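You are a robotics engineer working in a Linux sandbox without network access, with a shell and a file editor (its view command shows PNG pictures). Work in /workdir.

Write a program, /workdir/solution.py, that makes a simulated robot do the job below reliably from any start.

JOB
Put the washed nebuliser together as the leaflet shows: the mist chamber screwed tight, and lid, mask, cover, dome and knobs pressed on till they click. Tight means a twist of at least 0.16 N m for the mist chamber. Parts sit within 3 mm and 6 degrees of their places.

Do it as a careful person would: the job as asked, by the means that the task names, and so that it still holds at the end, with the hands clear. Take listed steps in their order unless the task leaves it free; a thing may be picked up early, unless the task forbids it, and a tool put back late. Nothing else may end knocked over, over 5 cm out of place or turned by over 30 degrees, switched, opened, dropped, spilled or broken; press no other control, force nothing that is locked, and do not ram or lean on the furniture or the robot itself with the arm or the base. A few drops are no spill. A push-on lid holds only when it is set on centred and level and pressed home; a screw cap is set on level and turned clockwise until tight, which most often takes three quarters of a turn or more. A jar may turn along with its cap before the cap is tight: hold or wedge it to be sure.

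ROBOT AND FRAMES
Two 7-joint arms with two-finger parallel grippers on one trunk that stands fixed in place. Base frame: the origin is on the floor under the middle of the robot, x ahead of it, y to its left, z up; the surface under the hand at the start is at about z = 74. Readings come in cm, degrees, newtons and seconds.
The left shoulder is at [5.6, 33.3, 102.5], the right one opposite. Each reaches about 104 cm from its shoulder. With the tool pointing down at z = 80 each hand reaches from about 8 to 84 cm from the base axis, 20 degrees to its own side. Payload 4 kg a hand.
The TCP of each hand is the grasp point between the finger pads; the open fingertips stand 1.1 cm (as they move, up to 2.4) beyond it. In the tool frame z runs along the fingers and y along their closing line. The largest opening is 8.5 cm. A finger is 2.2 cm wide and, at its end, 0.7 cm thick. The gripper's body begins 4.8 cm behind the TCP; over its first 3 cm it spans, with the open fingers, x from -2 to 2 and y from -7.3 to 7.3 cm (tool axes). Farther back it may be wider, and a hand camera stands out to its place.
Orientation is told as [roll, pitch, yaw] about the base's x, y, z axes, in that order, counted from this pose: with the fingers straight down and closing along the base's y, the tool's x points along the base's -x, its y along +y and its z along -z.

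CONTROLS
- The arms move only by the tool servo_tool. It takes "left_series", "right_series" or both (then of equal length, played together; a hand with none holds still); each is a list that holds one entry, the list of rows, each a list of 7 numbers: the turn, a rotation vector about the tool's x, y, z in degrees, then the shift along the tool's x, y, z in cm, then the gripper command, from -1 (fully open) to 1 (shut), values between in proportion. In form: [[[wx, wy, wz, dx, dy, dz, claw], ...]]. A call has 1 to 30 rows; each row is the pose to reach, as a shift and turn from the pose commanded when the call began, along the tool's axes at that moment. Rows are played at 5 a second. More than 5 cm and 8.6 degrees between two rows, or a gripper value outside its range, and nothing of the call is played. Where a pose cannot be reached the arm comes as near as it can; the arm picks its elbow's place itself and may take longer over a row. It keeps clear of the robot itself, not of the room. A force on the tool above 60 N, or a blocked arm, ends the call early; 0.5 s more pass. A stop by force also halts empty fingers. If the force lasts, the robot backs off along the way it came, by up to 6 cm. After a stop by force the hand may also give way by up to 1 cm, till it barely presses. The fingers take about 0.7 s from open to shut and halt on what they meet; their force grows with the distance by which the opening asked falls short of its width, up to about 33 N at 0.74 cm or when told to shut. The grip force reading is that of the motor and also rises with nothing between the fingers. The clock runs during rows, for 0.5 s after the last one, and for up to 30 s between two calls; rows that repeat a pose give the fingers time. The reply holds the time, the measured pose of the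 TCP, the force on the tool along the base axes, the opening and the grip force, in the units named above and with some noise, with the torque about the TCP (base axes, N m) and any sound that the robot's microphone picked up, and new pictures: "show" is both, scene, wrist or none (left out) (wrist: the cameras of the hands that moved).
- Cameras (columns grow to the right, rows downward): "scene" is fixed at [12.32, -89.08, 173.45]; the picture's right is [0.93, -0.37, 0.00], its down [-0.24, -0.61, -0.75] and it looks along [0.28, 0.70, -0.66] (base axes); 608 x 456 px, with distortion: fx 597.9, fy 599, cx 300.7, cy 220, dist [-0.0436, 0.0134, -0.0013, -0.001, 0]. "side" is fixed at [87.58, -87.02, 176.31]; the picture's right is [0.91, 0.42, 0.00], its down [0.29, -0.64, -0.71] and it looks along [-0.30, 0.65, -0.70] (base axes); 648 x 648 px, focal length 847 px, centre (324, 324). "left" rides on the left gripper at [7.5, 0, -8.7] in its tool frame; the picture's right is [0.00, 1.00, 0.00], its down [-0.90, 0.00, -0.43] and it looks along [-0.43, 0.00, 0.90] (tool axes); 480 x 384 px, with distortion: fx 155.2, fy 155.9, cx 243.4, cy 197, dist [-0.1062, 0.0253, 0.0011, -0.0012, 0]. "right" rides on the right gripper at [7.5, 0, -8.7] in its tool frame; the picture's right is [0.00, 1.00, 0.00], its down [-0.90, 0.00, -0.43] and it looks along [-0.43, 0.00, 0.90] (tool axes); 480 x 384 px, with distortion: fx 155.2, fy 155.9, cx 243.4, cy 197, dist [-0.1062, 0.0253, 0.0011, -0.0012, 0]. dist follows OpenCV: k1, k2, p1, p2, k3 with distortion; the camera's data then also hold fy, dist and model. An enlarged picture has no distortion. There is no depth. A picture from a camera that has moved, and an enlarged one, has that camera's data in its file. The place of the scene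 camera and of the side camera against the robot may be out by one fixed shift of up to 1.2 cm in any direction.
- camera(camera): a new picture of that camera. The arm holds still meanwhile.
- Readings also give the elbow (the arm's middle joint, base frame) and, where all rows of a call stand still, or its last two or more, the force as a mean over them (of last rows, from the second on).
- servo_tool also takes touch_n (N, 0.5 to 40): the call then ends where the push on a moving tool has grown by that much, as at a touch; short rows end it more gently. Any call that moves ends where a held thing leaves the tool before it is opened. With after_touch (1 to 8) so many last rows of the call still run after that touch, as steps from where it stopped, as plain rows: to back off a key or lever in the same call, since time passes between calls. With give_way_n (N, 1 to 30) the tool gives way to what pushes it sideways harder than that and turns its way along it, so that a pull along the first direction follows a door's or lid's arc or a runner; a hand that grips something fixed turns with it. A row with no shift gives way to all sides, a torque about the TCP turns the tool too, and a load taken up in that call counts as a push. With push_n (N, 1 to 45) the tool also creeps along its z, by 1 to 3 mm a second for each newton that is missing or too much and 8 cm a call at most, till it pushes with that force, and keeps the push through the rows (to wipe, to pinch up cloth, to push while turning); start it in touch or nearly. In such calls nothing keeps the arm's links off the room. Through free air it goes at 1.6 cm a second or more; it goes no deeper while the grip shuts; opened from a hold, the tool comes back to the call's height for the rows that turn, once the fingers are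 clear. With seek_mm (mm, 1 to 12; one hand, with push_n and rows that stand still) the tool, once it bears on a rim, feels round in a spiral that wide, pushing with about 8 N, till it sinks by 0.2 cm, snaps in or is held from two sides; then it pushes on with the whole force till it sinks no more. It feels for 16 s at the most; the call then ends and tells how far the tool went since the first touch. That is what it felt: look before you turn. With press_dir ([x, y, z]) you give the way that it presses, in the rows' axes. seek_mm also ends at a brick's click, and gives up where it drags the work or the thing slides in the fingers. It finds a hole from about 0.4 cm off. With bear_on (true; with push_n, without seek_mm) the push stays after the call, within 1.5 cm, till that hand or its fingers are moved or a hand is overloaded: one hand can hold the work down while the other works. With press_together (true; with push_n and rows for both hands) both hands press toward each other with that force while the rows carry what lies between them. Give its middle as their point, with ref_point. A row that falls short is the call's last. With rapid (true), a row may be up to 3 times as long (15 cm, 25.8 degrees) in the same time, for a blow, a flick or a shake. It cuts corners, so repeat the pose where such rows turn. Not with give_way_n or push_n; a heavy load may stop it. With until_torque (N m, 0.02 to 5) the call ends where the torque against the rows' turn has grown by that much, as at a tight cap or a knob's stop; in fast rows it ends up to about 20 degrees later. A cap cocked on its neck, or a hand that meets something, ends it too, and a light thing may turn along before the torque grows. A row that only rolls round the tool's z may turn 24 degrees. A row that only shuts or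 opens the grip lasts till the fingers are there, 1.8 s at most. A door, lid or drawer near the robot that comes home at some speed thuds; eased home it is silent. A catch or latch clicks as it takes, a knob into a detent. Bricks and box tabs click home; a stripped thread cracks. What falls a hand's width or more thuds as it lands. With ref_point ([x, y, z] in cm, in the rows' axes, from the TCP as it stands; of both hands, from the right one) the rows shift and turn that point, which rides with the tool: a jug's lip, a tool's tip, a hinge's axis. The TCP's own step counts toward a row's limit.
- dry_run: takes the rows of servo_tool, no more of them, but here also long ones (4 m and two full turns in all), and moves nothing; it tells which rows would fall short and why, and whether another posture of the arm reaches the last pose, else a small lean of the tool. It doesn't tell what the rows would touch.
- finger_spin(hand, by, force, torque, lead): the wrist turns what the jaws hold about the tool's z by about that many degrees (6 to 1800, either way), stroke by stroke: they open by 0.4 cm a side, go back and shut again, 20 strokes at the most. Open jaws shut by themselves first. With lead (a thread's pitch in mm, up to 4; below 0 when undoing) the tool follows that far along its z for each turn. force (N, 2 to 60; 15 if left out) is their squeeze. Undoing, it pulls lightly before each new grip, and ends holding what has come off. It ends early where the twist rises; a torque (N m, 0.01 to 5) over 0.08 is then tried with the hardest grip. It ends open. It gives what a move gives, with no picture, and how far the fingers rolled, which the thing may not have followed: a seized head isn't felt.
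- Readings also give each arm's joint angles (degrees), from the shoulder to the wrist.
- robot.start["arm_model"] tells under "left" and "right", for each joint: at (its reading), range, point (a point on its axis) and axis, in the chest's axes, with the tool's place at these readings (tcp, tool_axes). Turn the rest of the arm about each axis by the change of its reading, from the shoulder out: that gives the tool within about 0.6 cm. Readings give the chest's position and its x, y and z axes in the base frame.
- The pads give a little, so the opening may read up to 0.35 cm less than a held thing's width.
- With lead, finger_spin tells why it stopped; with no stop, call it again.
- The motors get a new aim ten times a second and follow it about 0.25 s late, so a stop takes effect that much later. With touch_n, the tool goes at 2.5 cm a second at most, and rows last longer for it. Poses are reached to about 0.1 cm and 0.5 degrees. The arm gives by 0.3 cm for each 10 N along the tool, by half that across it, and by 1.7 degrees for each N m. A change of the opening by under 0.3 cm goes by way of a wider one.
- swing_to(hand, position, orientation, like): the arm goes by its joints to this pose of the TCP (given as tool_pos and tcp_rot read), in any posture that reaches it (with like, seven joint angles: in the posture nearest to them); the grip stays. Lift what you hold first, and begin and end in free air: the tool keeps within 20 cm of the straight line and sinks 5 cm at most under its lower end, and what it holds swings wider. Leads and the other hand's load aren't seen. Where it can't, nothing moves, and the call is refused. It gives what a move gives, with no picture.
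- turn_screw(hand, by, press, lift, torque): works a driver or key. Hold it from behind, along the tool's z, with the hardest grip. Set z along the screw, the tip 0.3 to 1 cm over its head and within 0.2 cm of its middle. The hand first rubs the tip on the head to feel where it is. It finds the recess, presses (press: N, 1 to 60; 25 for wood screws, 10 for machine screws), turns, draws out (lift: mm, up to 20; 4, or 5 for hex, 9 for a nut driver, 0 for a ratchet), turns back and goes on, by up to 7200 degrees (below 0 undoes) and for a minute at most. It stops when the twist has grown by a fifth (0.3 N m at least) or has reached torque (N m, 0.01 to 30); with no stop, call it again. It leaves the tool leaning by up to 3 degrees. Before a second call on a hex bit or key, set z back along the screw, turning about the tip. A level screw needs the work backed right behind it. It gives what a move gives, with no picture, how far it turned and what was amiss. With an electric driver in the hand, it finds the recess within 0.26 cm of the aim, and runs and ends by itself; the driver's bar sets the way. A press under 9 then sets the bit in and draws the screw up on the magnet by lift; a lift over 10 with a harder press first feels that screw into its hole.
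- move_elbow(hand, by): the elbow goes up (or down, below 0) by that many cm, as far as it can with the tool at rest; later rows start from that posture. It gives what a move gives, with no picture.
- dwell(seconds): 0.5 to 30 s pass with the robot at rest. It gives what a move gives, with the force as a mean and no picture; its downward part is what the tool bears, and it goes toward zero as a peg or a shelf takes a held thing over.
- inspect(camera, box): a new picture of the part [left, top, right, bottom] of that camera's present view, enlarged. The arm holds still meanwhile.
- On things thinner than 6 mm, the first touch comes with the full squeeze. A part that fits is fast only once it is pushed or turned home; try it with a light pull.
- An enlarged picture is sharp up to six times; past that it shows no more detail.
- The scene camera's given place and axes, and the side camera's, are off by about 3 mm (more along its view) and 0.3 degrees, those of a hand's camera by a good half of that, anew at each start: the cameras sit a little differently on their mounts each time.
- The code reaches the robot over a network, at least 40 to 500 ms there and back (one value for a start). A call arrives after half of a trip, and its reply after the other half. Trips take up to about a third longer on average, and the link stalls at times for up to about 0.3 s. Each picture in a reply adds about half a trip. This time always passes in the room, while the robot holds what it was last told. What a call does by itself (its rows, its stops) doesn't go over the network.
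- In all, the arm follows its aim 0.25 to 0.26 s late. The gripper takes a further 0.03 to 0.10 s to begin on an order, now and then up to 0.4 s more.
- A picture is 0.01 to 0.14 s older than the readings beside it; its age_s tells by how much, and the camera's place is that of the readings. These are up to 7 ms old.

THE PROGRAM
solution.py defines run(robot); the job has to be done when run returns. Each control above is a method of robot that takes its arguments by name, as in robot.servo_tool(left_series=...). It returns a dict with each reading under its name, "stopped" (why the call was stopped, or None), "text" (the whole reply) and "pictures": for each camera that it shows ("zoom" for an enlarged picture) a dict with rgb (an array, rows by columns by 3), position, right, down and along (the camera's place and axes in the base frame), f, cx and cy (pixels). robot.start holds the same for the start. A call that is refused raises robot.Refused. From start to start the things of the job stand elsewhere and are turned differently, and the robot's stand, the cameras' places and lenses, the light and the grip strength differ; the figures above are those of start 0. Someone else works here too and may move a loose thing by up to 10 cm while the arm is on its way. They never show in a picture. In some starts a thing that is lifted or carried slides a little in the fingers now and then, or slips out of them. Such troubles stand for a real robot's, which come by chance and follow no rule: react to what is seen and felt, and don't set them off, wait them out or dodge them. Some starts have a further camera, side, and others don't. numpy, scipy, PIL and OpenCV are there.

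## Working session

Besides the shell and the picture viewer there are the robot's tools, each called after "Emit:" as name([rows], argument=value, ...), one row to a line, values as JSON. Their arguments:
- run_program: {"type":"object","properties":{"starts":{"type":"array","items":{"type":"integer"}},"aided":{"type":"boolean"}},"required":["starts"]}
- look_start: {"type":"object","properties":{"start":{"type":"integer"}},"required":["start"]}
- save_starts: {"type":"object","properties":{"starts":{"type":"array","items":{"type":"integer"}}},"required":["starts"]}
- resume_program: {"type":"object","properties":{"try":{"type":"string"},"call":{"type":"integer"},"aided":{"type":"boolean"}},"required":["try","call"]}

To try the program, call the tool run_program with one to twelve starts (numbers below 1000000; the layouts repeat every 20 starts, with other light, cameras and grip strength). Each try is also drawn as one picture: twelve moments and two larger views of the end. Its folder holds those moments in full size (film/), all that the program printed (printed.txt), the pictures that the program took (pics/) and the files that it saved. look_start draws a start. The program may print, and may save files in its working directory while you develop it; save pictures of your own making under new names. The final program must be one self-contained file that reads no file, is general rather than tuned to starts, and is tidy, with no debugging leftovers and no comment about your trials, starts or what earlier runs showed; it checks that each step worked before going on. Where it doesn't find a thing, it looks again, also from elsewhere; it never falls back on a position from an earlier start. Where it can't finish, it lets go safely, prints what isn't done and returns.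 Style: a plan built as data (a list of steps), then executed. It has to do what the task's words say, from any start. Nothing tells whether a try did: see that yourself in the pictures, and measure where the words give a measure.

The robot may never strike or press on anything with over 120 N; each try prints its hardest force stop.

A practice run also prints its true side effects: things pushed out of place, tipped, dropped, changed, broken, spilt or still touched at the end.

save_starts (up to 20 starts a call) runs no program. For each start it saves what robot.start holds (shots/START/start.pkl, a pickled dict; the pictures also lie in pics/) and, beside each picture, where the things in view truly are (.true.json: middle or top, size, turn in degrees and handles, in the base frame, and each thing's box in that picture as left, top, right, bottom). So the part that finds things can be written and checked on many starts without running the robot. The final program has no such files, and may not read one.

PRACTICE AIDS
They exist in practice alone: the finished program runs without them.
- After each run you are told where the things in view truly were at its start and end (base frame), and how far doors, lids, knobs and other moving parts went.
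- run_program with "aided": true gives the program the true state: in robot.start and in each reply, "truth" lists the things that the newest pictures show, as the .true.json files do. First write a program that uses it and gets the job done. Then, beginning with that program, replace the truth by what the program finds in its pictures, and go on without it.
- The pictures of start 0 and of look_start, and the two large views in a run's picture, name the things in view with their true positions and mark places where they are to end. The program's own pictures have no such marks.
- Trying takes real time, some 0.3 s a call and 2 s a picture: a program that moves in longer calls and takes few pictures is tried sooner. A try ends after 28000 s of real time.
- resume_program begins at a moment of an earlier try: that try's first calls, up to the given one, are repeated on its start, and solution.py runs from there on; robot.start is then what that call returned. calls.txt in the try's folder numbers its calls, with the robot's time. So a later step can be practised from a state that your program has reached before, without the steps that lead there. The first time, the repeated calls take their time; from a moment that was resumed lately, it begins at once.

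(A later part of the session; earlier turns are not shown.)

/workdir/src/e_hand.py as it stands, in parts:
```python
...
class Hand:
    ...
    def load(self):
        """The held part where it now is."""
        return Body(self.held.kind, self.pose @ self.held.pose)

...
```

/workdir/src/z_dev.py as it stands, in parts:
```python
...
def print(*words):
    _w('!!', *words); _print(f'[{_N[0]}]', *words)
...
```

```bash
cd /workdir && cat src/f_job.py
```

```text
# ---------------------------------------------------------------- the job

STATIONS = [(36, -48), (60, -48), (60, -24), (36, -24), (36, 0), (60, 0), (36, 44), (60, 44), (60, 22), (36, 22)]
MORE_STATIONS = [(72, 12), (72, -12), (72, 34), (72, -36), (24, 30), (24, -30), (24, 8), (48, 10), (48, -12),
                 (48, 33), (48, -36), (48, -62), (48, 58)]
LIKELY, SURE = 0.2, 0.3
ATTEMPTS = 10
TIGHT_TORQUE = 0.26


@dataclass(frozen=True)
class Grasp:
    hand: Hand
    pose: Pose
    width: float
    merit: float

    @property
    def opening(self):
        return min(self.width + 2.0, 8.5)


class Job:
    def __init__(self, robot):
        readings = dict(robot.start)
        self.hands = [Hand(robot, side, readings) for side in ('right', 'left')]
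        self.active = self.hands[0]
        self.unit = None
        self.loose, self.mounted = [], {}
        self.last_seen, self.fallen = {}, set()
        self.area = None

    # ---- keeping clear

    def bodies(self, *but):
        unit = [self.unit, Body(HOUSING, self.unit.pose)] if self.unit else []
        return [body for body in unit + self.loose + list(self.mounted.values()) if body not in but]

    def clearance(self, points, *but):
        """The least distance from these points to the things that are known."""
        least = 5.0
        for body in self.bodies(*but):
            near = points[np.linalg.norm(points - body.middle, axis=1) < body.kind.size + least]
            if len(near):
                least = min(least, body.distance(near).min())
        return least

    def room(self, pose, width, *but):
        """How freely the hand stands at a pose: clear of the table and of known things, and not far out among others."""
        points = pose.out(gripper(width).skin)
        above = points[:, 2] - TABLE
        outside = (points[:, :2] @ self.area[:, :2].T + self.area[:, 2]).max(1) - 0.4 * above
        bulk = above[gripper(width).skin[:, 2] < -4].min() - 0.5
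        return min(self.clearance(points, *but), bulk, 2.0) - 0.08 * np.clip(outside.max(), 0, 25)

    def travel(self, hand, target):
        """Sends the other hand to rest, then goes up as far as needed, over to the target, and down to it."""
        if self.active is not hand:
            self.travel(self.active, self.active.rest)
            self.active = hand
        skin = np.vstack([gripper(hand.width).skin] + ([hand.held.skin()] if hand.held else []))
        start, way = hand.pose, []
        if apart(start.p, target.p) > 1.5 or hand.miss(Pose(start.p, target.R)) > 1.0:
            for z in np.arange(TABLE + 14, TABLE + 36, 2.0):
                way = [start.at_height(max(z, start.p[2])), target.at_height(max(z, target.p[2]))]
                poses = hand.path(*way)[len(hand.path(way[0])) - 1:]
                if self.clearance(np.vstack([pose.out(skin) for pose in poses])) > 2.0:
                    break
        if way and hand.go(*way) or hand.miss(target) > 0.6 and hand.go(target, step=2.0, touch_n=6):
            raise Setback('the hand met something on its way')
        if hand.miss(target) > 1.5:
            raise Setback('the hand fell short')

    # ---- finding things

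    def view_from_above(self, point, hand=None):
        hand = hand or min(self.hands, key=lambda hand: apart(hand.shoulder, point) - (hand is self.active))
        poses = [hand.over(point, yaw * hand.sign, TABLE + 27) for yaw in (90, 135, -90)]
        self.travel(hand, next((pose for pose in poses if hand.reaches(pose)), poses[0]))
        return hand.look(hand.pose.out(hand.lens.eye + [[-14, -25, 35], [20, 0, 35], [-14, 25, 35]]))

    def survey(self):
        for hand in self.hands:
            hand.grip(8.5)
            hand.swing(hand.rest)
        views = [(self.view_from_above(point), self.active) for point in STATIONS]
        self.unit = sight_unit([view for view, _ in views])
        for hand in reversed(self.hands):
            self.calibrate(hand)
        for view, hand in views:
            view.remount(hand.mount)
        found = [body for view, _ in views for kind in {step.part for step in PLAN}
                 for body in sightings(view, kind, resting(kind))]
        for body in sorted(found, key=lambda body: -body.score):
            if body.score > LIKELY and self.is_new(body):
                self.loose.append(body)
        corners = [body.skin()[:, :2] for body in self.bodies()]
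        self.ground = ConvexHull(np.vstack(corners)).equations
        self.area = ConvexHull(np.vstack(corners + [hand.shoulder[:2] for hand in self.hands])).equations

    def is_new(self, body):
        """Whether a sighting can be a part that is still missing."""
        known = self.loose + list(self.mounted.values())
        missing = sum(step.part is body.kind for step in PLAN) - sum(other.kind is body.kind for other in known)
        rivals = [other for other in known if other in self.loose or other.kind.tints == body.kind.tints]
        return missing > 0 and all(other.distance(body.middle[None])[0] > 0.5 for other in rivals)

    def calibrate(self, hand):
        """Measures how the hand's camera sits on its mount, from the unit as seen from several sides."""
        views = []
        for yaw, height in ((50, 19), (110, 22), (170, 16), (230, 19), (80, 16)):
            middle = self.unit.pose.p
            self.travel(hand, hand.over(middle, hand.bearing(middle) + hand.sign * yaw, TABLE + height))
            views.append(hand.look(self.unit.skin()))
            mount = mount_error(views, self.unit) if len(views) >= 3 else None
            if mount is not None:
                hand.mount = mount
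                return
        raise Setback('the unit cannot be made out')

    def find_unit(self, hand):
        """Finds the unit anew, with all that sits on it."""
        for offset in ((0, 0, 0), (0, 10, 0), (0, -10, 0), (-10, 0, 0)):
            view = self.view_from_above(self.unit.pose.p + offset, hand)
            unit = sight_unit([view])
            carried = [Body(body.kind, unit.pose @ self.unit.pose.inverse() @ body.pose) for body in self.mounted.values()]
            unit = align(view, unit, 1.0, carried)
            note('unit', view, [unit], unit.score, unit.pose.p - self.unit.pose.p, others=carried)
            if unit.score > 0.5:
                return self.move_unit(unit.pose)
        raise Setback('the unit is not to be seen')

    def move_unit(self, pose):
        for body in self.mounted.values():
            body.pose = pose @ self.unit.pose.inverse() @ body.pose
        self.unit.pose = pose

    def search(self, step):
        """Looks for a part: where it was last seen, then from station to station."""
        kind, seat = step.part, self.seat_of(step)
        near = self.last_seen.get(kind, self.unit.pose.p)
        for point in [near] + sorted(STATIONS + MORE_STATIONS, key=lambda point: apart(point, near)):
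            view = self.view_from_above(point)
            tilts = [0, *kind.lies] if kind in self.fallen else [0]
            found = sightings(view, kind, resting(kind, tilts))
            found = [body for body in found if Body(HOUSING, self.unit.pose).distance(body.middle[None])[0] > 0]
            if kind in self.fallen and view.shows(self.unit.skin()).any():
                on_deck = sightings(view, kind, resting(kind, tilts), TABLE + DECK)
                found += [body for body in on_deck if np.all(abs(self.unit.pose.into(body.middle)[:2]) < HOUSING.pieces[0].half[:2])]
            found = sorted((body for body in found if self.is_new(body)), key=lambda body: -body.score)
            note('search', view, found[:2], kind.name, [(round(b.score, 2), round(b.pose.tilt()), b.middle) for b in found[:3]])
            if found and found[0].score > SURE:
                self.loose.append(found[0])
                return
        raise Setback('it is nowhere to be seen')

    def forget(self, body):
        self.loose.remove(body)
        self.last_seen[body.kind] = body.middle

    # ---- taking and moving parts

    def upright_grasps(self, hand, kind, pose, rise, opening, *but):
        """Ways to hold a standing part from straight above and go up by `rise`, best first."""
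        first, grasps = heading(pose.R[:, 0]), []
        for yaw in range(0, 360, 15) if kind.round else (first, first + 180):
            tool = Pose(pose.p + UP * (kind.tips + tip_length(kind.width)), tool_axes(yaw))
            if hand.reaches(tool) and hand.reaches(tool.shifted(rise * UP)):
                merit = self.room(tool, min(kind.width + opening, 8.5), *but) - abs(hand.posture(tool)[2]) / 500
                grasps.append(Grasp(hand, tool, kind.width, merit))
        return sorted(grasps, key=lambda grasp: -grasp.merit)

    def leaning_grasps(self, hand, body):
        """Ways to take a part however it lies, with the tool leaning."""
        kind, axes, grasps = body.kind, body.pose.R, []
        standing = body.pose.tilt() < 10
        width, height = (kind.width, kind.tips + 0.6) if standing else kind.waist
        if abs(axes[2, 2]) > 0.97:
            yaws = range(0, 360, 15) if kind.round else heading(axes[:, 0]) + np.array([0, 180])
        else:
            yaws = heading(axes[:, 2]) + np.array([0, 180])
            width = width if kind.round else 2 * kind.pieces[0].half[0]
        floor = body.foot() + (max(kind.tips - 0.5, 0.2) if standing else 0.2)
        for yaw, lean in lattice(yaws, range(-60, 41, 10)):
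            R = tool_axes(yaw, lean)
            pose = Pose(body.pose.out(height * UP) + R[:, 2] * (0.9 - tip_length(width)), R)
            pose = pose.shifted(UP * max(floor - pose.out(fingers(width).skin)[:, 2].min(), 0))
            if hand.reaches(pose) and hand.reaches(pose.shifted(11 * UP)):
                grasps.append(Grasp(hand, pose, width, self.room(pose, min(width + 2.0, 8.5), body)))
        return grasps

    def take(self, grasp, body):
        hand, kind = grasp.hand, body.kind
        standoff = body.skin()[:, 2].max() + 2.5 - grasp.pose.out(fingers(grasp.width).skin)[:, 2].min()
        hand.aim_fingers(grasp.opening)
        self.travel(hand, grasp.pose.shifted(standoff * UP))
        view = hand.look(body.surroundings(1.5))
        seen = sightings(view, kind, [Pose((body.pose.p[2] - body.foot()) * UP, body.pose.R)], body.foot(), most=2)
        note('pick', view, seen[:1], kind.name, hand.side, [(round(b.score, 2), b.pose.p - body.pose.p) for b in seen[:1]], round(grasp.merit, 1))
        if not seen or seen[0].score < LIKELY or apart(seen[0].middle, body.middle) > 1.5:
            self.forget(body)
            raise Setback('it is not where it was seen')
        target = seen[0].pose @ body.pose.inverse() @ grasp.pose
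        body.pose = seen[0].pose
        hand.go(target.shifted((standoff - 1.5) * UP), step=1.5)
        if hand.go(target, step=0.8, touch_n=4) and hand.pose.p[2] > target.p[2] + 0.3:
            self.forget(body)
            raise Setback('a finger came down on something')
        hand.settle(target, 0.1)
        hand.grip(0)
        self.forget(body)
        if abs(hand.width - grasp.width) > 0.45:
            hand.grip(grasp.opening)
            raise Setback('the fingers did not shut on it')
        hold = hand.pose.inverse() @ body.pose
        if kind.round and body.pose.tilt() < 10:
            hold = Pose(hold.p, hand.pose.R.T @ turn('z', heading(hand.pose.R[:, 1]) - 90))
        hand.held, hand.held_width = Body(kind, hold), hand.width
        view = hand.look(body.surroundings(0.8))
        seen = fit(view, hand.load(), [0.2, 0.2, 0, 0, 0, 2 * (not kind.round)], [hand.fingers()])
        note('grip', view, [seen], round(seen.score, 2), (seen.pose.p - hand.load().pose.p) @ hand.pose.R, others=[hand.fingers()])
        hand.held = Body(kind, hand.pose.inverse() @ seen.pose, seen.score)

    def free_spots(self, kind):
        """Places on the table among the known things where a part has room, the roomiest first."""
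        spots = lattice(np.arange(20, 80, 2.5), np.arange(-50, 50, 2.5), [TABLE + 1])
        spots = spots[(spots[:, :2] @ self.ground[:, :2].T + self.ground[:, 2]).max(1) < -kind.radius]
        gaps = np.min([body.distance(spots) for body in self.bodies()], 0) - kind.radius
        order = np.argsort(-np.minimum(gaps, 7) + 0.03 * np.linalg.norm(spots - self.unit.pose.p, axis=1))
        return [spots[i] - UP for i in order if gaps[i] > 1.5]

    def setting_down(self, hand, held, width, step):
        """A pose that sets the held part down, as upright as it can be, where a hand can take it on to its place."""
        placers = [other for other in self.hands if self.placings(other, step)] if step else self.hands
        up = held.pose.R[:, 2]
        lean = np.clip(math.degrees(math.atan2(-up[0], -up[2])), -60, 40)
        best = None
        for spot in self.free_spots(held.kind):
            above = Pose(spot + 4 * UP, FINGERS_DOWN)
            if not any(27 < other.posture(above)[0] < 68 for other in placers):
                continue
            for yaw in range(0, 360, 20):
                part = Body(held.kind, Pose(np.zeros(3), tool_axes(yaw, lean)) @ held.pose)
                pose = Pose(spot - [*part.middle[:2], part.foot()], tool_axes(yaw, lean))
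                if hand.reaches(pose) and hand.reaches(pose.shifted(11 * UP)):
                    merit = self.room(pose, min(width + 2.0, 8.5)) - abs(hand.posture(pose)[2]) / 500
                    if best is None or merit > best.merit:
                        best = Grasp(hand, pose, width, merit)
            if best and best.merit > 1.2:
                break
        return best

    def set_down(self, hand, step):
        way = self.setting_down(hand, hand.held, hand.width, step)
        if way is None:
            raise Setback('there is no room to set it down')
        self.travel(hand, way.pose.shifted(2.5 * UP))
        hand.go(way.pose.shifted(-1.5 * UP), step=0.3, rest=0, touch_n=2.5)
        part, hand.held = hand.load(), None
        hand.grip(way.opening)
        hand.go(hand.pose.shifted(UP * (part.kind.size + 4)), step=1.5)
        if part.pose.tilt() < 10:
            self.loose.append(Body(part.kind, placed(*part.pose.p[:2], TABLE, heading(part.pose.R[:, 0]))))
        else:
            self.last_seen[part.kind] = part.middle
            self.fallen.add(part.kind)

    def bring_nearer(self, body, step):
        """Moves a part that lies tipped or out of easy reach to where it stands handy."""
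        ways = []
        for grasp in (grasp for hand in self.hands for grasp in self.leaning_grasps(hand, body)):
            up = grasp.pose.R.T @ body.pose.R[:, 2]
            lean = math.degrees(math.atan2(-up[0], -up[2]))
            short = abs(lean - np.clip(lean, -60, 40))
            if grasp.merit > -0.5:
                ways.append((2 * min(grasp.merit, 1.0) - short / 15 - abs(lean - 10) / 60, grasp))
        for _, grasp in sorted(ways, key=lambda way: -way[0])[:8]:
            onward = self.setting_down(grasp.hand, Body(body.kind, grasp.pose.inverse() @ body.pose), grasp.width, step)
            if onward and onward.merit > -0.3:
                self.take(grasp, body)
                return self.set_down(grasp.hand, step)
        self.forget(body)
        raise Setback('no hand can get at it')

    def fetch(self, step):
        """Gets the step's part into a hand that can put it in its place."""
        for _ in range(5):
            if not any(body.kind is step.part for body in self.loose):
                self.search(step)
            bodies, ways = [body for body in self.loose if body.kind is step.part], []
            for hand in self.hands:
                placings = self.placings(hand, step)
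                for body in bodies if placings else ():
                    grasps = self.upright_grasps(hand, body.kind, body.pose, 11, 2.0, body) if body.pose.tilt() < 10 else []
                    if grasps and grasps[0].merit > -0.2:
                        merit = min(grasps[0].merit, placings[0].merit, 0.8) - apart(hand.shoulder, body.middle) / 50
                        ways.append((merit, grasps[0], body))
            if ways:
                _, grasp, body = max(ways, key=lambda way: way[0])
                self.take(grasp, body)
                return grasp.hand
            self.bring_nearer(bodies[0], step)
        raise Setback('it does not come to stand within reach')

    # ---- putting parts in their places

    def base_of(self, step):
        return next(body for body in self.bodies() if body.kind is step.onto and body not in self.loose)

    def seat_of(self, step):
        return self.base_of(step).pose @ placed(*step.seat)

    def placings(self, hand, step):
        seat = self.seat_of(step)
        under = [body for body in self.mounted.values() if apart(body.pose.p, seat.p) < 1]
        grasps = self.upright_grasps(hand, step.part, seat, step.entry + 3, 0.8, self.unit, *under)
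        return [grasp for grasp in grasps if grasp.merit > -0.5]

    def measure_hold(self, hand):
        """Sees how the part sits between the fingers, where it may have slid."""
        part, tool, hidden = hand.load(), hand.pose, [hand.fingers()]
        view = hand.look(part.surroundings(0.8))
        pads = Pose(tool.out([0, 0, tip_length(hand.width) - 0.7]), tool.R)
        sunk = fit(view, hand.load(), [0.03, 0.05, 0.3, 0, 0, 0.5], hidden, frame=pads)
        tries = [slide(view, Body(part.kind, pads @ Pose(np.zeros(3), turn('y', pitch)) @ pads.inverse() @ part.pose),
                       1.4, hidden, view.likeness(part.kind), tool.R.T[::2]) for pitch in range(-32, 33, 8)]
        turned = [fit(view, body, [0.4, 0.05, 0.4, 0, 5, 0.5], hidden, (0.3, 0.2, 0.12, 0.08), pads)
                  for body in sorted(tries, key=lambda body: -body.score)[:3]]
        best = max([sunk] + turned, key=lambda body: body.score + 0.15 * (body is sunk))
        note('hold', view, [best], part.kind.name, *[(round(b.score, 2), (b.pose.p - part.pose.p) @ tool.R, round(b.pose.tilt(), 1)) for b in (sunk, max(turned, key=lambda b: b.score))], 'SLID' * (best is not sunk), others=hidden)
        hand.held = Body(part.kind, tool.inverse() @ best.pose, best.score)

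    def measure_base(self, hand, step):
        """Sees exactly where the thing is that the held part goes onto."""
        base = self.base_of(step)
        hidden = [hand.fingers(), hand.load()] + [body for body in self.mounted.values() if body is not base]
        view = hand.look(np.vstack([base.skin(), Body(step.part, self.seat_of(step)).surroundings(1.5)]))
        freedom = [0.3, 0.3, 0, 0, 0, 0.5 * (base is self.unit)]
        tries = [Body(base.kind, base.pose), slide(view, Body(base.kind, base.pose), 0.8, hidden)]
        seen = max((fit(view, body, freedom, hidden) for body in tries), key=lambda body: body.score)
        note('base', view, [seen], round(seen.score, 2), seen.pose.p - base.pose.p, others=hidden)
        if seen.score < 0.45:
            self.find_unit(hand)
            raise Setback('the unit was not where it had been')
        if base is self.unit:
            self.move_unit(seen.pose)
        base.pose = seen.pose

    def seated_pose(self, hand, step):
        """The tool's pose, near the present one, with the held part on its seat."""
        part, seat = hand.load().pose, self.seat_of(step)
        level = spin(np.degrees(np.cross(part.R[:, 2], UP))) if part.tilt() > 1.5 else np.eye(3)
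        twist = 0 if step.part.round else wrap(2 * (heading(seat.R[:, 0]) - heading(part.R[:, 0]))) / 2
        return Pose(seat.p, turn('z', twist) @ level @ part.R) @ hand.held.pose.inverse()

    def set_on(self, hand, step):
        """Carries the held part over its place and lets it down into it."""
        self.travel(hand, self.placings(hand, step)[0].pose.shifted(UP * (step.entry + 2.8)))
        self.measure_hold(hand)
        self.measure_base(hand, step)
        goal = self.seated_pose(hand, step)
        hand.go(goal.shifted(UP * (step.entry + 1.2)), step=1.0)
        above = goal.shifted(UP * (step.entry + 0.5))
        hand.go(above, step=0.5)
        hand.settle(above, 0.06)
        home = goal.p[2] + (0.75 if step.fixing == 'screw' else 0.35)
        hand.go(goal.shifted(-0.5 * UP), step=0.2, rest=0, touch_n=3)
        note('touch', None, [], 3, hand.pose.p - goal.p)
        if hand.pose.p[2] > home:
            hand.go(goal.at_height(hand.pose.p[2] + 0.1), rest=2)
            note('centre', None, [], hand.pose.p - goal.p)
            hand.go(goal.shifted(-0.5 * UP), step=0.15, rest=0, touch_n=7)
            note('touch', None, [], 7, hand.pose.p - goal.p)
        for width in (2, 4):
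            if hand.pose.p[2] > home:
                hand.push(9, seek_mm=width)
                note('seek', None, [], hand.pose.p - goal.p)
        if hand.pose.p[2] > home:
            raise Setback('it did not go in')
        return goal

    def press(self, hand, goal, step):
        for force in (12, 20, 30) if step.fixing == 'click' else (6,):
            hand.push(force)
            note('press', None, [], force, hand.pose.p - goal.p, hand.heard)
            if hand.clicked():
                break
        hand.push(2)
        note('press', None, [], 2, hand.pose.p - goal.p, hand.heard)
        if step.fixing == 'click' and not hand.clicked():
            raise Setback('it did not click')

    def screw(self, hand, goal):
        hand.held = None
        for _ in range(3):
            reply = hand.call('finger_spin', hand=hand.side, by=720, force=20, torque=TIGHT_TORQUE, lead=3)
            note('spin', None, [], reply['fingers rolled'], reply['stopped'], hand.pose.p - goal.p)
            if 'torque' in str(reply['stopped']):
                return
        raise Setback('it did not get tight')

    def confirm(self, hand, step):
        """Lets go, and sees that the part sits in its place."""
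        kind, seat = step.part, self.seat_of(step)
        hand.held = None
        hand.grip(max(hand.width, kind.width + 0.8))
        hand.go(hand.pose.shifted(UP * (kind.height - kind.tips + 4)), step=1.5)
        hidden = [hand.fingers()] + self.bodies()
        view = hand.look(Body(kind, seat).surroundings(1.0))
        seen = fit(view, Body(kind, seat), [0.1, 0.1, 0.15, 1, 1, 0], hidden)
        note('check', view, [seen], round(seen.score, 2), seen.pose.p - seat.p, round(seen.pose.tilt(), 1), others=hidden)
        self.mounted[step] = Body(kind, seat)

    def complete(self, step):
        for _ in range(ATTEMPTS):
            try:
                hand = self.active if self.active.held else self.fetch(step)
                hand.heard = ''
                goal = self.set_on(hand, step)
                self.press(hand, goal, step)
                if step.fixing == 'screw':
                    self.screw(hand, goal)
                self.confirm(hand, step)
                return True
            except Setback as setback:
                print(f'{step.part.name}: {setback}')
                self.recover()
        return False

    def recover(self):
        hand = self.active
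        if hand.held and not hand.holding():
            self.last_seen[hand.held.kind] = hand.load().middle
            self.fallen.add(hand.held.kind)
            hand.held = None
        hand.go(hand.pose.shifted(5 * UP), step=1.5)


def run(robot):
    job = Job(robot)
    job.survey()
    for step in PLAN:
        if not job.complete(step):
            print('NOT DONE', step.part.name)
            break
    job.travel(job.active, job.active.rest)
```

```bash
cd /workdir && ls dev runs | head -120 && cat dev/lib.py dev/loc.py dev/sum.py
```

```text
dev:
base.py
g1.py
g2.py
holds.py
holdtest.py
ins.py
layouts.pkl
lib.py
loc.py
located.pkl
mot.py
ns.py
prof.py
profiles.pkl
reach.py
sum.py
t1.py
t2.py
t3.py
t4.py
t5.py
view.py
vis.py

runs:
002_start18
003_start18
004_start18
005_start18
006_start1
007_start1
008_start6
009_start6
010_start20
010_start26
010_start30
010_start34
011_start21
011_start22
011_start23
011_start24
011_start25
011_start27
011_start28
011_start29
011_start31
011_start32
011_start33
011_start35
012_start3
013_start0
013_start1
013_start14
013_start9
014_start0
014_start14
014_start2
014_start4
014_start5
014_start6
014_start7
014_start8
015_start10
015_start11
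016_start12
016_start13
016_start16
016_start17
016_start18
import glob,pickle,sys,time
sys.path.insert(0,'/workdir/dev')
for f in sorted(glob.glob('/workdir/src/[a-y]_*.py')): exec(compile(open(f).read(),f,'exec'))
from view import sheet,norm
NAMES={'air filter':FILTER,'water float':FLOAT,'filter cover':COVER,'float dome':DOME,'control knob':KNOB,'air duct':DUCT,'tank seal':SEAL,'solution cup':CUP,'mist chamber':CHAMBER,'splash guard':GUARD,'chamber lid':LID,'round face mask':MASK}
def draw(view,bodies,others=(),im=None,col=(255,0,0),spacing=0.2):
    im=norm(view.picture['rgb']).copy() if im is None else im
    for b in bodies:
        P,_=b.edges(view.eye,spacing,[o for o in others if o is not b])
        for u in view.project(P[view.shows(P)]): im[int(u[1]),int(u[0])]=col
    return im

import json
from PIL import Image
np.set_printoptions(precision=2, suppress=True, legacy='1.25')
def pic(run,n,cam='zoom'):
    d=glob.glob(f'/workdir/runs/{run}*')[0]
    p=json.load(open(f'{d}/pics/{n:03d}_{cam}.json')); p['rgb']=np.array(Image.open(f'{d}/pics/{n:03d}_{cam}.png'))[...,:3]
    return p
def zooms(run):
    d=glob.glob(f'/workdir/runs/{run}*')[0]
    return sorted(int(f.split('/')[-1][:3]) for f in glob.glob(d+'/pics/*_zoom.png'))
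exec(open('/workdir/dev/lib.py').read())
from multiprocessing import Pool
cv2.setNumThreads(1)
KN={k.name:k for k in NAMES.values()}
def mkview(t):
    v=View(t[0]); v.camera=Pose(t[1],t[2]); v.eye=t[1]; return v
R=[(f[23:25]+f'.{i}',r) for f in sorted(glob.glob('/workdir/runs/016_start*/drops.pkl')) for i,r in enumerate(pickle.load(open(f,'rb'))) if len(r['views'])==4]
def knowns(r):
    u=Pose(*r['unit']); return [Body(UNIT,u),Body(HOUSING,u)]+[Body(KN[n],Pose(p,R)) for n,p,R in r['loose']]
def one(i):
    tag,r=R[i]; kind=KN[r['name']]; c=np.array(r['true']['centre']); vs=[mkview(t) for t in r['views']]; known=knowns(r)
    sp=[vs[0].on_level(px,c[2]) for px in vs[0].spots(kind,vs[0].unexplained(kind,known),6)]
    rank=[j for j,p in enumerate(sp) if apart(p,c)<2.5]
    t=time.time(); b=locate(vs[1:],kind,c+np.random.RandomState(i).uniform(-1.5,1.5,3),known); t=time.time()-t
    sk=b.skin(); m=(sk.min(0)+sk.max(0))/2
    col=np.mean([colouring(v,b,known) for v in vs[1:]])
    return f"{tag} {kind.name.split()[1]} spot {rank[:1]}/{len(sp)} err {np.linalg.norm(b.middle-c):.1f} tilt {b.pose.tilt():.0f}/{r['true']['tilt']} score {b.score:.2f} col {col:.2f} {t:.0f}s", draw(vs[1],[b],known,spacing=.04),(tag,b.pose.p,b.pose.R)
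if __name__=='__main__':
    I=[i for i,(tag,r) in enumerate(R) if len(sys.argv)<2 or tag in sys.argv[1:]]
    with Pool(2) as p: out=p.map(one,I,1)
    for o in out: print(o[0])
    if len(sys.argv)<2: pickle.dump([o[2] for o in out],open('/workdir/dev/located.pkl','wb'))
    w=240 if len(I)>12 else 480
    sheet([o[1] for o in out],min(len(I),1920//w),'/workdir/v/c.png',size=(w,w*4//5),labels=[R[i][0] for i in I],nrm=False)
import sys,glob,re
for d in sorted(glob.glob(f'/workdir/runs/{sys.argv[1]}*')):
    print('==',d.split('/')[-1]); row=''
    for l in open(d+'/log.txt'):
        l=l.rstrip()
        z=lambda: re.findall(r'\[([^\]]*)\]',l)[-1].split()[-1]
        if re.match(r'#\[\d+\] pick',l):
            row+=' | '+l.split()[3][:5]
        elif re.match(r'#\[\d+\] grip',l) and float(l.split()[2])<0.6: row+=' g'+l.split()[2]
        elif re.match(r'#\[\d+\] hold',l):
            a=re.findall(r'\(([\d.]+), array\(\[(.*?)\]\), ([\d.]+)\)',l); s,o,t=a['SLID' in l]; o=[float(v) for v in o.split(',')]
            if float(s)<.6 or abs(o[2])>.12 or float(t)>2 or 'SLID' in l: row+=f" H{l.split()[0][1:]}{s},{o[0]},{o[2]},{t}"+'S'*('SLID' in l)
        elif re.match(r'#\[\d+\] base',l) and float(l.split()[2])<0.6: row+=' b'+l.split()[2]
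        elif re.match(r'#\[\d+\] check',l) and (float(l.split()[2])<0.7 or abs(float(z()))>.12): row+=' c'+l.split()[2]+','+z()
        elif l.startswith('#    touch'): row+=' t'+z()
        elif l.startswith('#    press'): row+=' P'+l.split()[2]+':'+z()
        elif l.startswith('#    seek'): row+=' SEEK'+z()
        elif l.startswith('#    spin'): row+=' spin'+l.split()[2]+':'+z()
        elif l.startswith('!!'): row+=' <'+l[3:50].split(':')[-1].strip()[:22]+'>'
    print(row)
```

View /workdir/v/c.png

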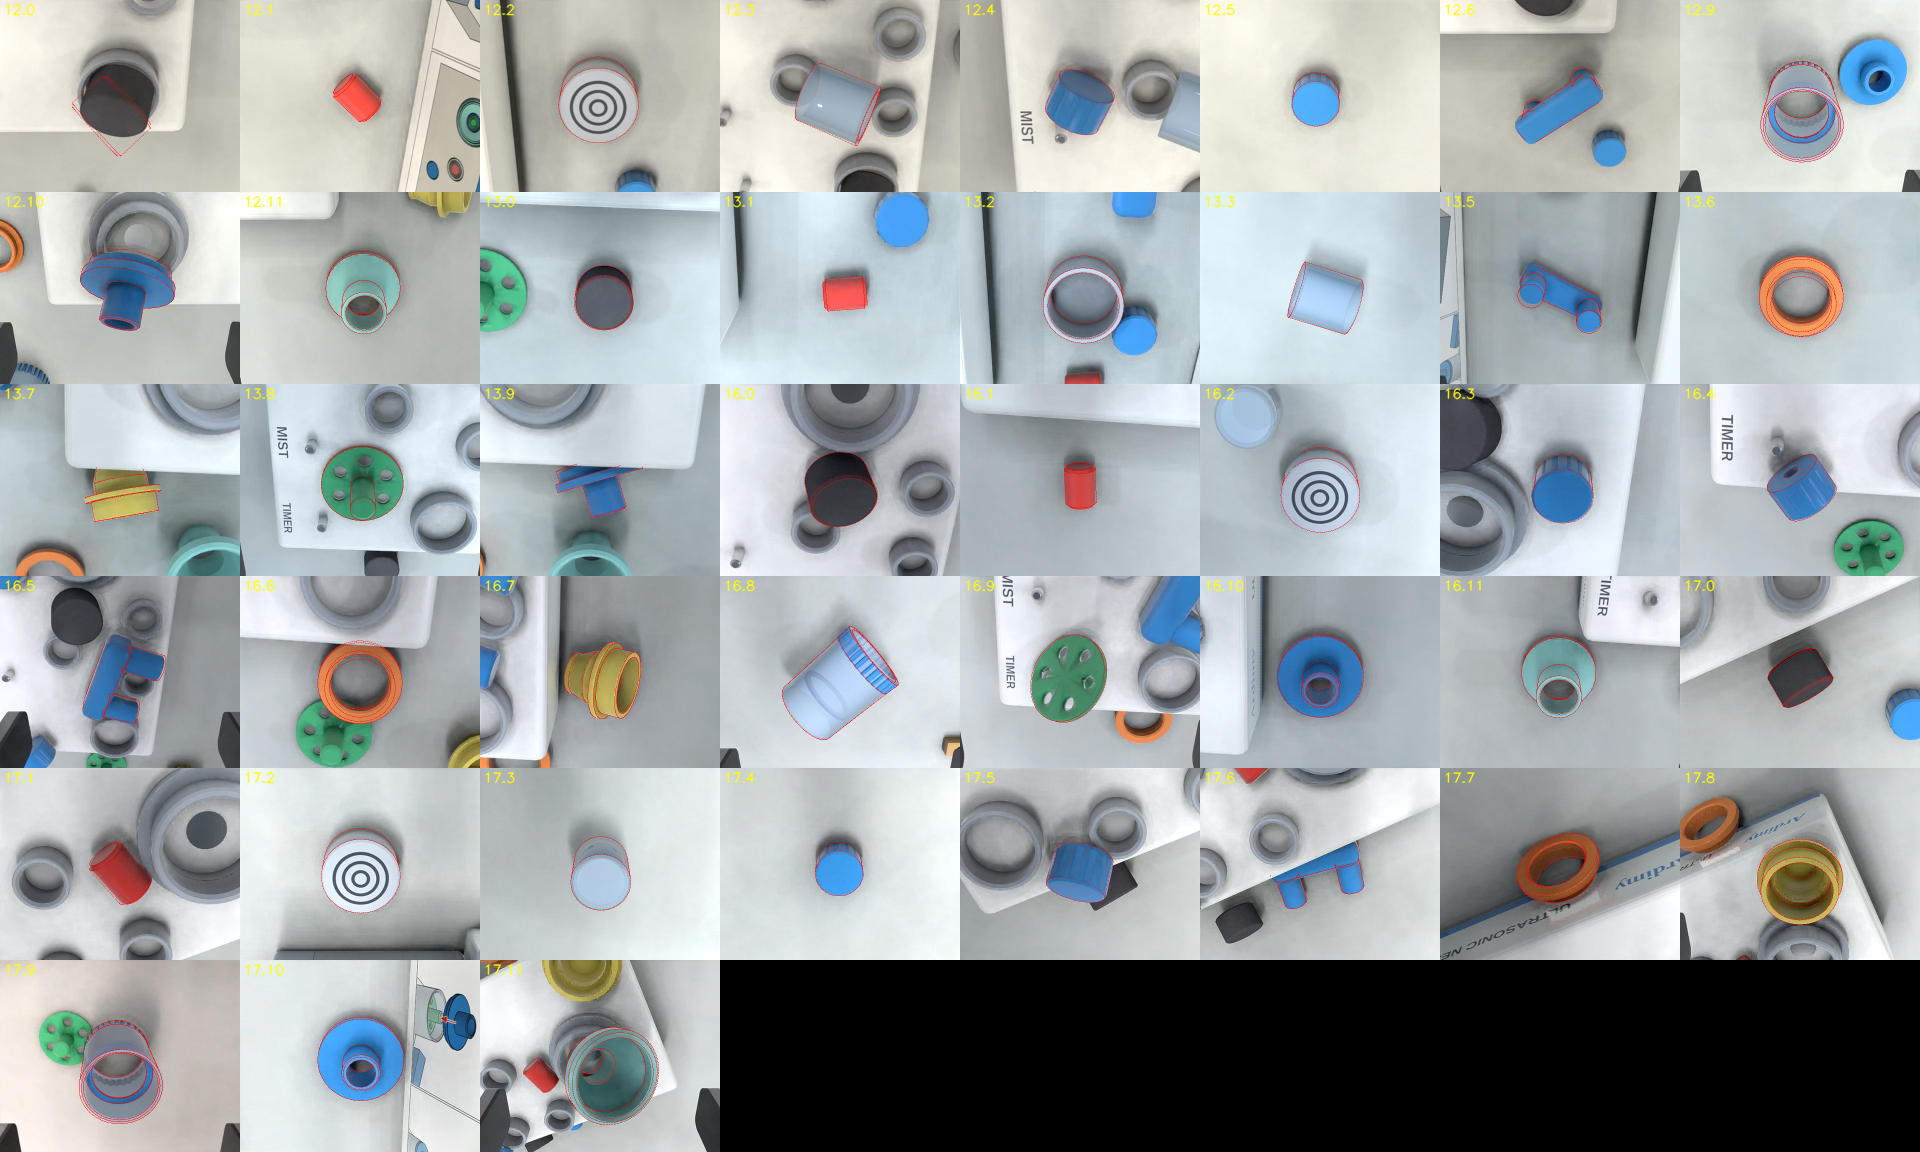

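View /workdir/start0/pics/000_scene.png

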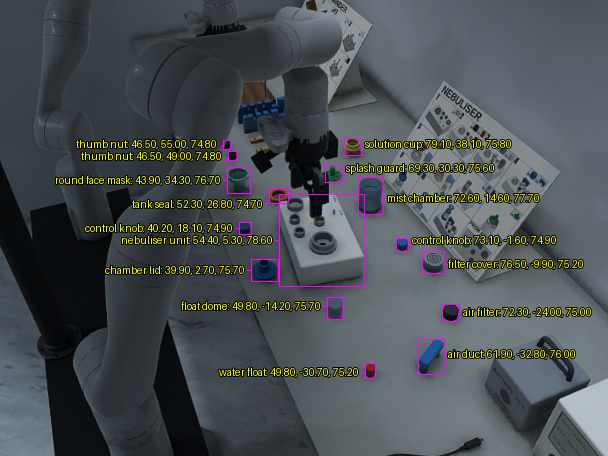

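```bash
cd /workdir && grep -n -i "joint\|short\|!!" runs/016_start12/log.txt | cut -c1-260 | head -30; head -20 runs/016_start12/log.txt | cut -c1-200; ls runs/016_start12; head -5 runs/016_start12/calls.txt | cut -c1-300
```

```text
32:!! air filter (8, 9) [ 31.2  -28.91  77.75] ([47.6, -20.5, 82.7], 29, [80.8, 84.7])
47:!! water float (2, 9) [ 44.89 -34.26  77.95] ([60.8, -28.0, 74.9], 90, [73.7, 76.1])
62:!! filter cover (3, 8) [ 57.61 -13.77  76.75] ([56.7, -14.0, 75.2], 0, [74.0, 76.5])
76:!! float dome (7, 8) [ 31.1  -20.02  77.56] ([45.9, -13.8, 83.0], 72, [80.8, 85.3])
91:!! control knob (15, 16) [ 44.75 -41.42  76.76] ([40.3, -13.4, 82.4], 90, [80.8, 83.9])
106:!! control knob (5, 9) [ 59.2  -20.72  76.88] ([52.3, -33.8, 74.9], 0, [74.0, 75.8])
121:!! air duct (11, 20) [ 46.55 -48.84  78.56] ([48.1, -29.4, 76.0], 0, [74.0, 78.0])
137:!! tank seal (6, 16) [57.84  2.91 76.89] ([57.0, -2.7, 74.6], 180, [74.0, 75.3])
139:368.0 r servo n=7  -> [57.04, -6.59, 94.36] [0.2, 0.3, -90.1] F[0.7, 0.6, 0.7] w8.44 j7=25.1 right hand out of reach, approached as far as the arm can: row 5 (row 5: joint 1 at its end (1 is at the shoulder); short by 2.8 cm and 0.0 degrees)
140:369.0 r servo n=5 {'touch_n': 6} -> [57.08, -6.57, 94.34] [0.3, 0.3, -90.1] F[0.1, 0.6, 0.0] w8.44 j7=25.6 right hand out of reach, approached as far as the arm can: row 1 (row 1: joint 1 at its end (1 is at the shoulder); short by 1.5 cm and 0.0 degrees)
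141:!! tank seal the hand fell short
142:369.9 r servo n=5  -> [57.15, -6.65, 94.99] [0.3, 0.4, -90.5] F[-0.2, 0.6, 0.3] w8.44 j7=26.4 right hand out of reach, approached as far as the arm can: row 1 (row 1: joint 1 at its end (1 is at the shoulder); short by 0.5 cm and 0.0 degrees)
154:!! solution cup (7, 9) [28.05  2.72 78.93] ([30.1, -2.3, 76.0], 64, [72.4, 79.5])
156:400.6 r servo n=6  -> [31.53, -3.84, 93.44] [0.1, 0.4, -90.0] F[-0.1, -0.2, -0.4] w8.49 j7=-10.0 right hand out of reach, approached as far as the arm can: row 5 (row 5: joint 1 at its end (1 is at the shoulder); short by 4.3 cm and 0.0 degrees)
157:401.6 r servo n=4 {'touch_n': 6} -> [31.5, -3.77, 93.43] [0.2, 0.4, -90.0] F[-0.6, 0.1, -0.1] w8.49 j7=-8.4 right hand out of reach, approached as far as the arm can: row 1 (row 1: joint 1 at its end (1 is at the shoulder); short by 1.3 cm and 0.0 degrees)
158:!! solution cup the hand fell short
171:!! mist chamber (3, 10) [60.86 19.86 80.45] ([56.9, 13.7, 77.7], 0, [74.0, 81.5])
178:448.5 r servo n=5 {'touch_n': 6} -> [27.71, -6.51, 88.26] [-0.3, 0.1, -135.4] F[-0.8, -0.4, -0.1] w3.35 j7=-61.3 right hand out of reach, approached as far as the arm can: row 1 (row 1: joint 1 at its end (1 is at the shoulder); short by 1.8 cm and 1.0 deg
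179:!! splash guard the hand fell short
191:!! chamber lid (7, 9) [50.73 11.74 78.03] ([45.7, -2.9, 83.9], 40, [80.2, 87.5])
207:!! face mask (7, 10) [40.55 20.14 79.77] ([35.1, 5.7, 76.7], 180, [74.0, 79.4])
1.4 r servo n=2  -> [44.83, -43.63, 105.97] [0.0, -0.1, 0.0] F[0.4, 0.7, -0.4] w8.5 j7=-145.6
15.8 r swing n=0 {'hand': 'right', 'position': [30.0, -48.0, 104.0], 'orientation': [0.0, 0.0, -89.99999999999999], 'like': [-31.971035798477132, 20.0, 0.0, 85.0, 0.0, 75.0, 121.97103579847715]} -> [2
16.9 l servo n=2  -> [54.08, 5.33, 108.66] [0.0, 0.0, 0.0] F[0.0, -0.5, -0.4] w8.54 j7=143.1
21.2 l swing n=0 {'hand': 'left', 'position': [30.0, 48.0, 104.0], 'orientation': [0.0, 0.0, 89.99999999999999], 'like': [-32.0397048989318, 20.0, 0.0, 85.0, 0.0, 75.0, 122.03970489893182]} -> [30.02,
22.9 r servo n=5  -> [36.04, -55.26, 100.92] [-0.2, -0.2, -90.3] F[0.1, -0.8, -0.2] w8.5 j7=122.9
25.7 r servo n=8  -> [59.98, -55.5, 101.18] [-0.1, 0.1, -89.9] F[-0.1, 0.0, 0.1] w8.5 j7=107.9
28.5 r servo n=8  -> [59.84, -31.44, 100.92] [0.0, 0.0, -90.0] F[0.6, 0.9, 0.8] w8.5 j7=82.2
31.3 r servo n=8  -> [35.83, -31.52, 101.09] [0.2, 0.0, -90.0] F[0.6, -0.4, 0.9] w8.5 j7=86.7
34.1 r servo n=8  -> [35.96, -7.33, 100.77] [0.0, -0.1, -90.0] F[0.3, 0.1, 0.1] w8.5 j7=39.8
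37.0 r servo n=8  -> [60.08, -7.55, 101.02] [-0.1, 0.0, -90.0] F[-0.2, -0.6, 0.4] w8.5 j7=55.7
40.9 r servo n=14  -> [29.94, -48.04, 103.95] [0.2, 0.1, -90.0] F[-0.5, -0.3, -0.2] w8.5 j7=123.1
42.5 l servo n=4  -> [36.04, 51.52, 100.86] [-0.2, 0.0, 90.1] F[-0.3, 0.3, -0.3] w8.54 j7=119.2
45.5 l servo n=8  -> [59.99, 51.12, 101.13] [-0.3, 0.0, 90.1] F[-0.5, 0.1, -0.3] w8.54 j7=102.8
48.1 l servo n=7  -> [60.24, 29.57, 101.08] [0.1, 0.1, 89.8] F[-0.5, 0.0, 0.4] w8.54 j7=80.1
50.9 l servo n=8  -> [36.06, 29.72, 101.08] [0.0, 0.1, 89.8] F[0.4, 0.0, -0.4] w8.54 j7=83.3
55.8 l servo n=14  -> [51.5, -11.91, 92.79] [0.0, 0.1, 0.5] F[0.0, -0.6, 0.4] w8.54 j7=121.2
59.0 l servo n=10  -> [47.57, -5.15, 96.11] [-0.1, -0.2, 60.2] F[-0.6, -0.1, -0.3] w8.54 j7=65.4
62.1 l servo n=10  -> [40.23, -5.21, 89.99] [0.2, -0.2, 120.6] F[0.5, -0.5, 0.7] w8.54 j7=4.9
72.3 l servo n=15  -> [30.03, 48.1, 104.16] [-0.1, 0.0, 90.2] F[0.6, -0.1, -0.4] w8.54 j7=121.4
75.6 r servo n=12  -> [51.03, -14.29, 93.04] [0.1, 0.1, -20.7] F[0.0, -0.2, -0.5] w8.5 j7=118.7
calls.txt
drops.pkl
film
film.png
log.txt
n001_pick.jpg
n002_grip.jpg
n003_pick.jpg
n004_grip.jpg
n005_pick.jpg
n006_grip.jpg
n007_pick.jpg
n008_grip.jpg
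n009_pick.jpg
n010_grip.jpg
n011_pick.jpg
n012_grip.jpg
n013_pick.jpg
n014_grip.jpg
n015_pick.jpg
n016_grip.jpg
n017_pick.jpg
n018_grip.jpg
n019_pick.jpg
n020_grip.jpg
n021_pick.jpg
n022_grip.jpg
n023_pick.jpg
n024_grip.jpg
pics
printed.txt
solution.py
1 1.4 s servo_tool
2 15.8 s swing_to
3 16.9 s servo_tool
4 21.2 s swing_to
5 22.9 s servo_tool
```

```bash
cd /workdir && cat dev/holds.py | head -30; python - <<'E'
import pickle
L=pickle.load(open('dev/layouts.pkl','rb')); print(type(L), len(L)); k=list(L)[0] if isinstance(L,dict) else 0; print(k, str(L[k])[:600])
N=pickle.load(open('runs/014_start14/notes.pkl','rb')); print([n[0] for n in N][:20]); print(N[0][6][0])
E
```

```text
exec(open('/workdir/dev/lib.py').read())
KN={k.name:k for k in list(NAMES.values())+[UNIT]}
for run in sys.argv[1:]:
  for d in sorted(glob.glob(f'/workdir/runs/{run}*')):
    L=pickle.load(open(d+'/notes.pkl','rb'))
    for i,(tag,picture,cp,cR,bodies,others,truth) in enumerate(L):
        if tag!='hold' or not truth: continue
        name,p,R,score=bodies[0]; b=Body(KN[name],Pose(p,R))
        tool=[Pose(o[1],o[2]) for o in others if o[0]=='fingers'][0]
        t=[t for t in truth if NAMES.get(t['name']) is b.kind]
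        if not t: print(i+1,name,'not in truth'); continue
        t=min(t,key=lambda t:np.linalg.norm(np.array(t['centre'])-b.middle))
        print(d[-7:],i+1,name.ljust(13),'truth-est',(np.array(t['centre'])-b.middle)@tool.R,'tilt',t['tilt'],round(b.pose.tilt(),1),'score',round(score,2),'truth in tool',tool.into(t['centre']))
<class 'dict'> 20
0 [{'name': 'nebuliser unit', 'centre': [54.4, 5.3, 78.6], 'size': [23.0, 14.5, 9.2], 'yaw': 82.0, 'tilt': 0, 'foot_top_z': [74.0, 83.2], 'box': [92, 166, 188, 231]}, {'name': 'tank seal', 'centre': [52.3, 26.8, 74.7], 'size': [5.0, 5.0, 1.3], 'yaw': 136.0, 'tilt': 0, 'foot_top_z': [74.0, 75.3], 'box': [212, 181, 230, 197]}, {'name': 'solution cup', 'centre': [79.1, 38.1, 75.8], 'size': [4.7, 4.7, 3.7], 'yaw': 20.0, 'tilt': 0, 'foot_top_z': [74.0, 77.7], 'box': [250, 254, 265, 268]}, {'name': 'splash guard', 'centre': [69.3, 30.3, 75.6], 'size': [5.0, 5.0, 3.2], 'yaw': -176.0, 'tilt': 0, 'foot_t
['pick', 'grip', 'hold', 'base', 'check', 'pick', 'search', 'pick', 'grip', 'hold', 'base', 'check', 'pick', 'grip', 'hold', 'base', 'check', 'pick', 'grip', 'hold']
{'name': 'nebuliser unit', 'centre': [59.7, -15.0, 78.6], 'size': [23.0, 14.5, 9.2], 'yaw': 86.0, 'tilt': 0, 'foot_top_z': [74.0, 83.2]}
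```

```bash
cd /workdir && grep -h "^#    spin" runs/01[345]*/log.txt | cut -c1-200 | head -14; grep -h "finge" runs/015_start10/log.txt | cut -c1-600; grep -h -B3 -A3 "finge" runs/015_start11/log.txt | cut -c1-220
```

```text
#    spin 526.0 the twist at the wrist rose to the torque asked for [-0.05  0.04 -0.02]
#    spin 526.0 the twist at the wrist rose to the torque asked for [-0.02  0.01  0.07]
#    spin 511.0 the twist at the wrist rose to the torque asked for [ 0.01 -0.09  0.18]
#    spin 512.0 the twist at the wrist rose to the torque asked for [-0.08 -0.01  0.1 ]
#    spin 512.0 the twist at the wrist rose to the torque asked for [0.05 0.04 0.09]
#    spin 531.0 the twist at the wrist rose to the torque asked for [-0.01  0.03  0.12]
#    spin 521.0 the twist at the wrist rose to the torque asked for [-0.06  0.06  0.05]
#    spin 501.0 the twist at the wrist rose to the torque asked for [-0.05  0.05  0.06]
#    spin 521.0 the twist at the wrist rose to the torque asked for [0.1  0.03 0.09]
#    spin 511.0 the twist at the wrist rose to the torque asked for [ 0.18 -0.01  0.06]
#    spin 511.0 the twist at the wrist rose to the torque asked for [0.07 0.02 0.09]
534.8 l finge n=0 {'hand': 'left', 'by': 720, 'force': 20, 'torque': 0.26, 'lead': 3} -> [54.86, 4.26, 88.37] [0.3, 0.6, 32.6] F[-0.4, -0.2, 0.5] w7.14 j7=104.0 fingers rolled: 511.0 strokes: 5 stopped: the twist at the wrist rose to the torque asked for
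#    press 6 [0.03 0.15 0.46] 
424.9 l servo n=6 {'push_n': 2} -> [53.06, -8.27, 88.66] [0.3, 0.3, 150.1] F[1.8, -0.4, 1.0] w5.76 j7=-6.0
#    press 2 [0.03 0.15 0.46] 
468.1 l finge n=0 {'hand': 'left', 'by': 720, 'force': 20, 'torque': 0.26, 'lead': 3} -> [53.1, -8.4, 88.29] [0.4, 0.4, 33.3] F[0.0, 0.2, 0.0] w7.11 j7=95.8 fingers rolled: 511.0 strokes: 5 stopped: the twist at the wris
#    spin 511.0 the twist at the wrist rose to the torque asked for [0.07 0.02 0.09]
469.1 l servo n=2  -> [53.09, -8.39, 88.29] [0.4, 0.4, 33.3] F[0.3, 0.4, 0.8] w7.11 j7=95.8
470.9 l servo n=6  -> [53.17, -8.45, 95.2] [0.3, 0.4, 33.3] F[0.4, 0.3, -0.1] w7.11 j7=97.2
```

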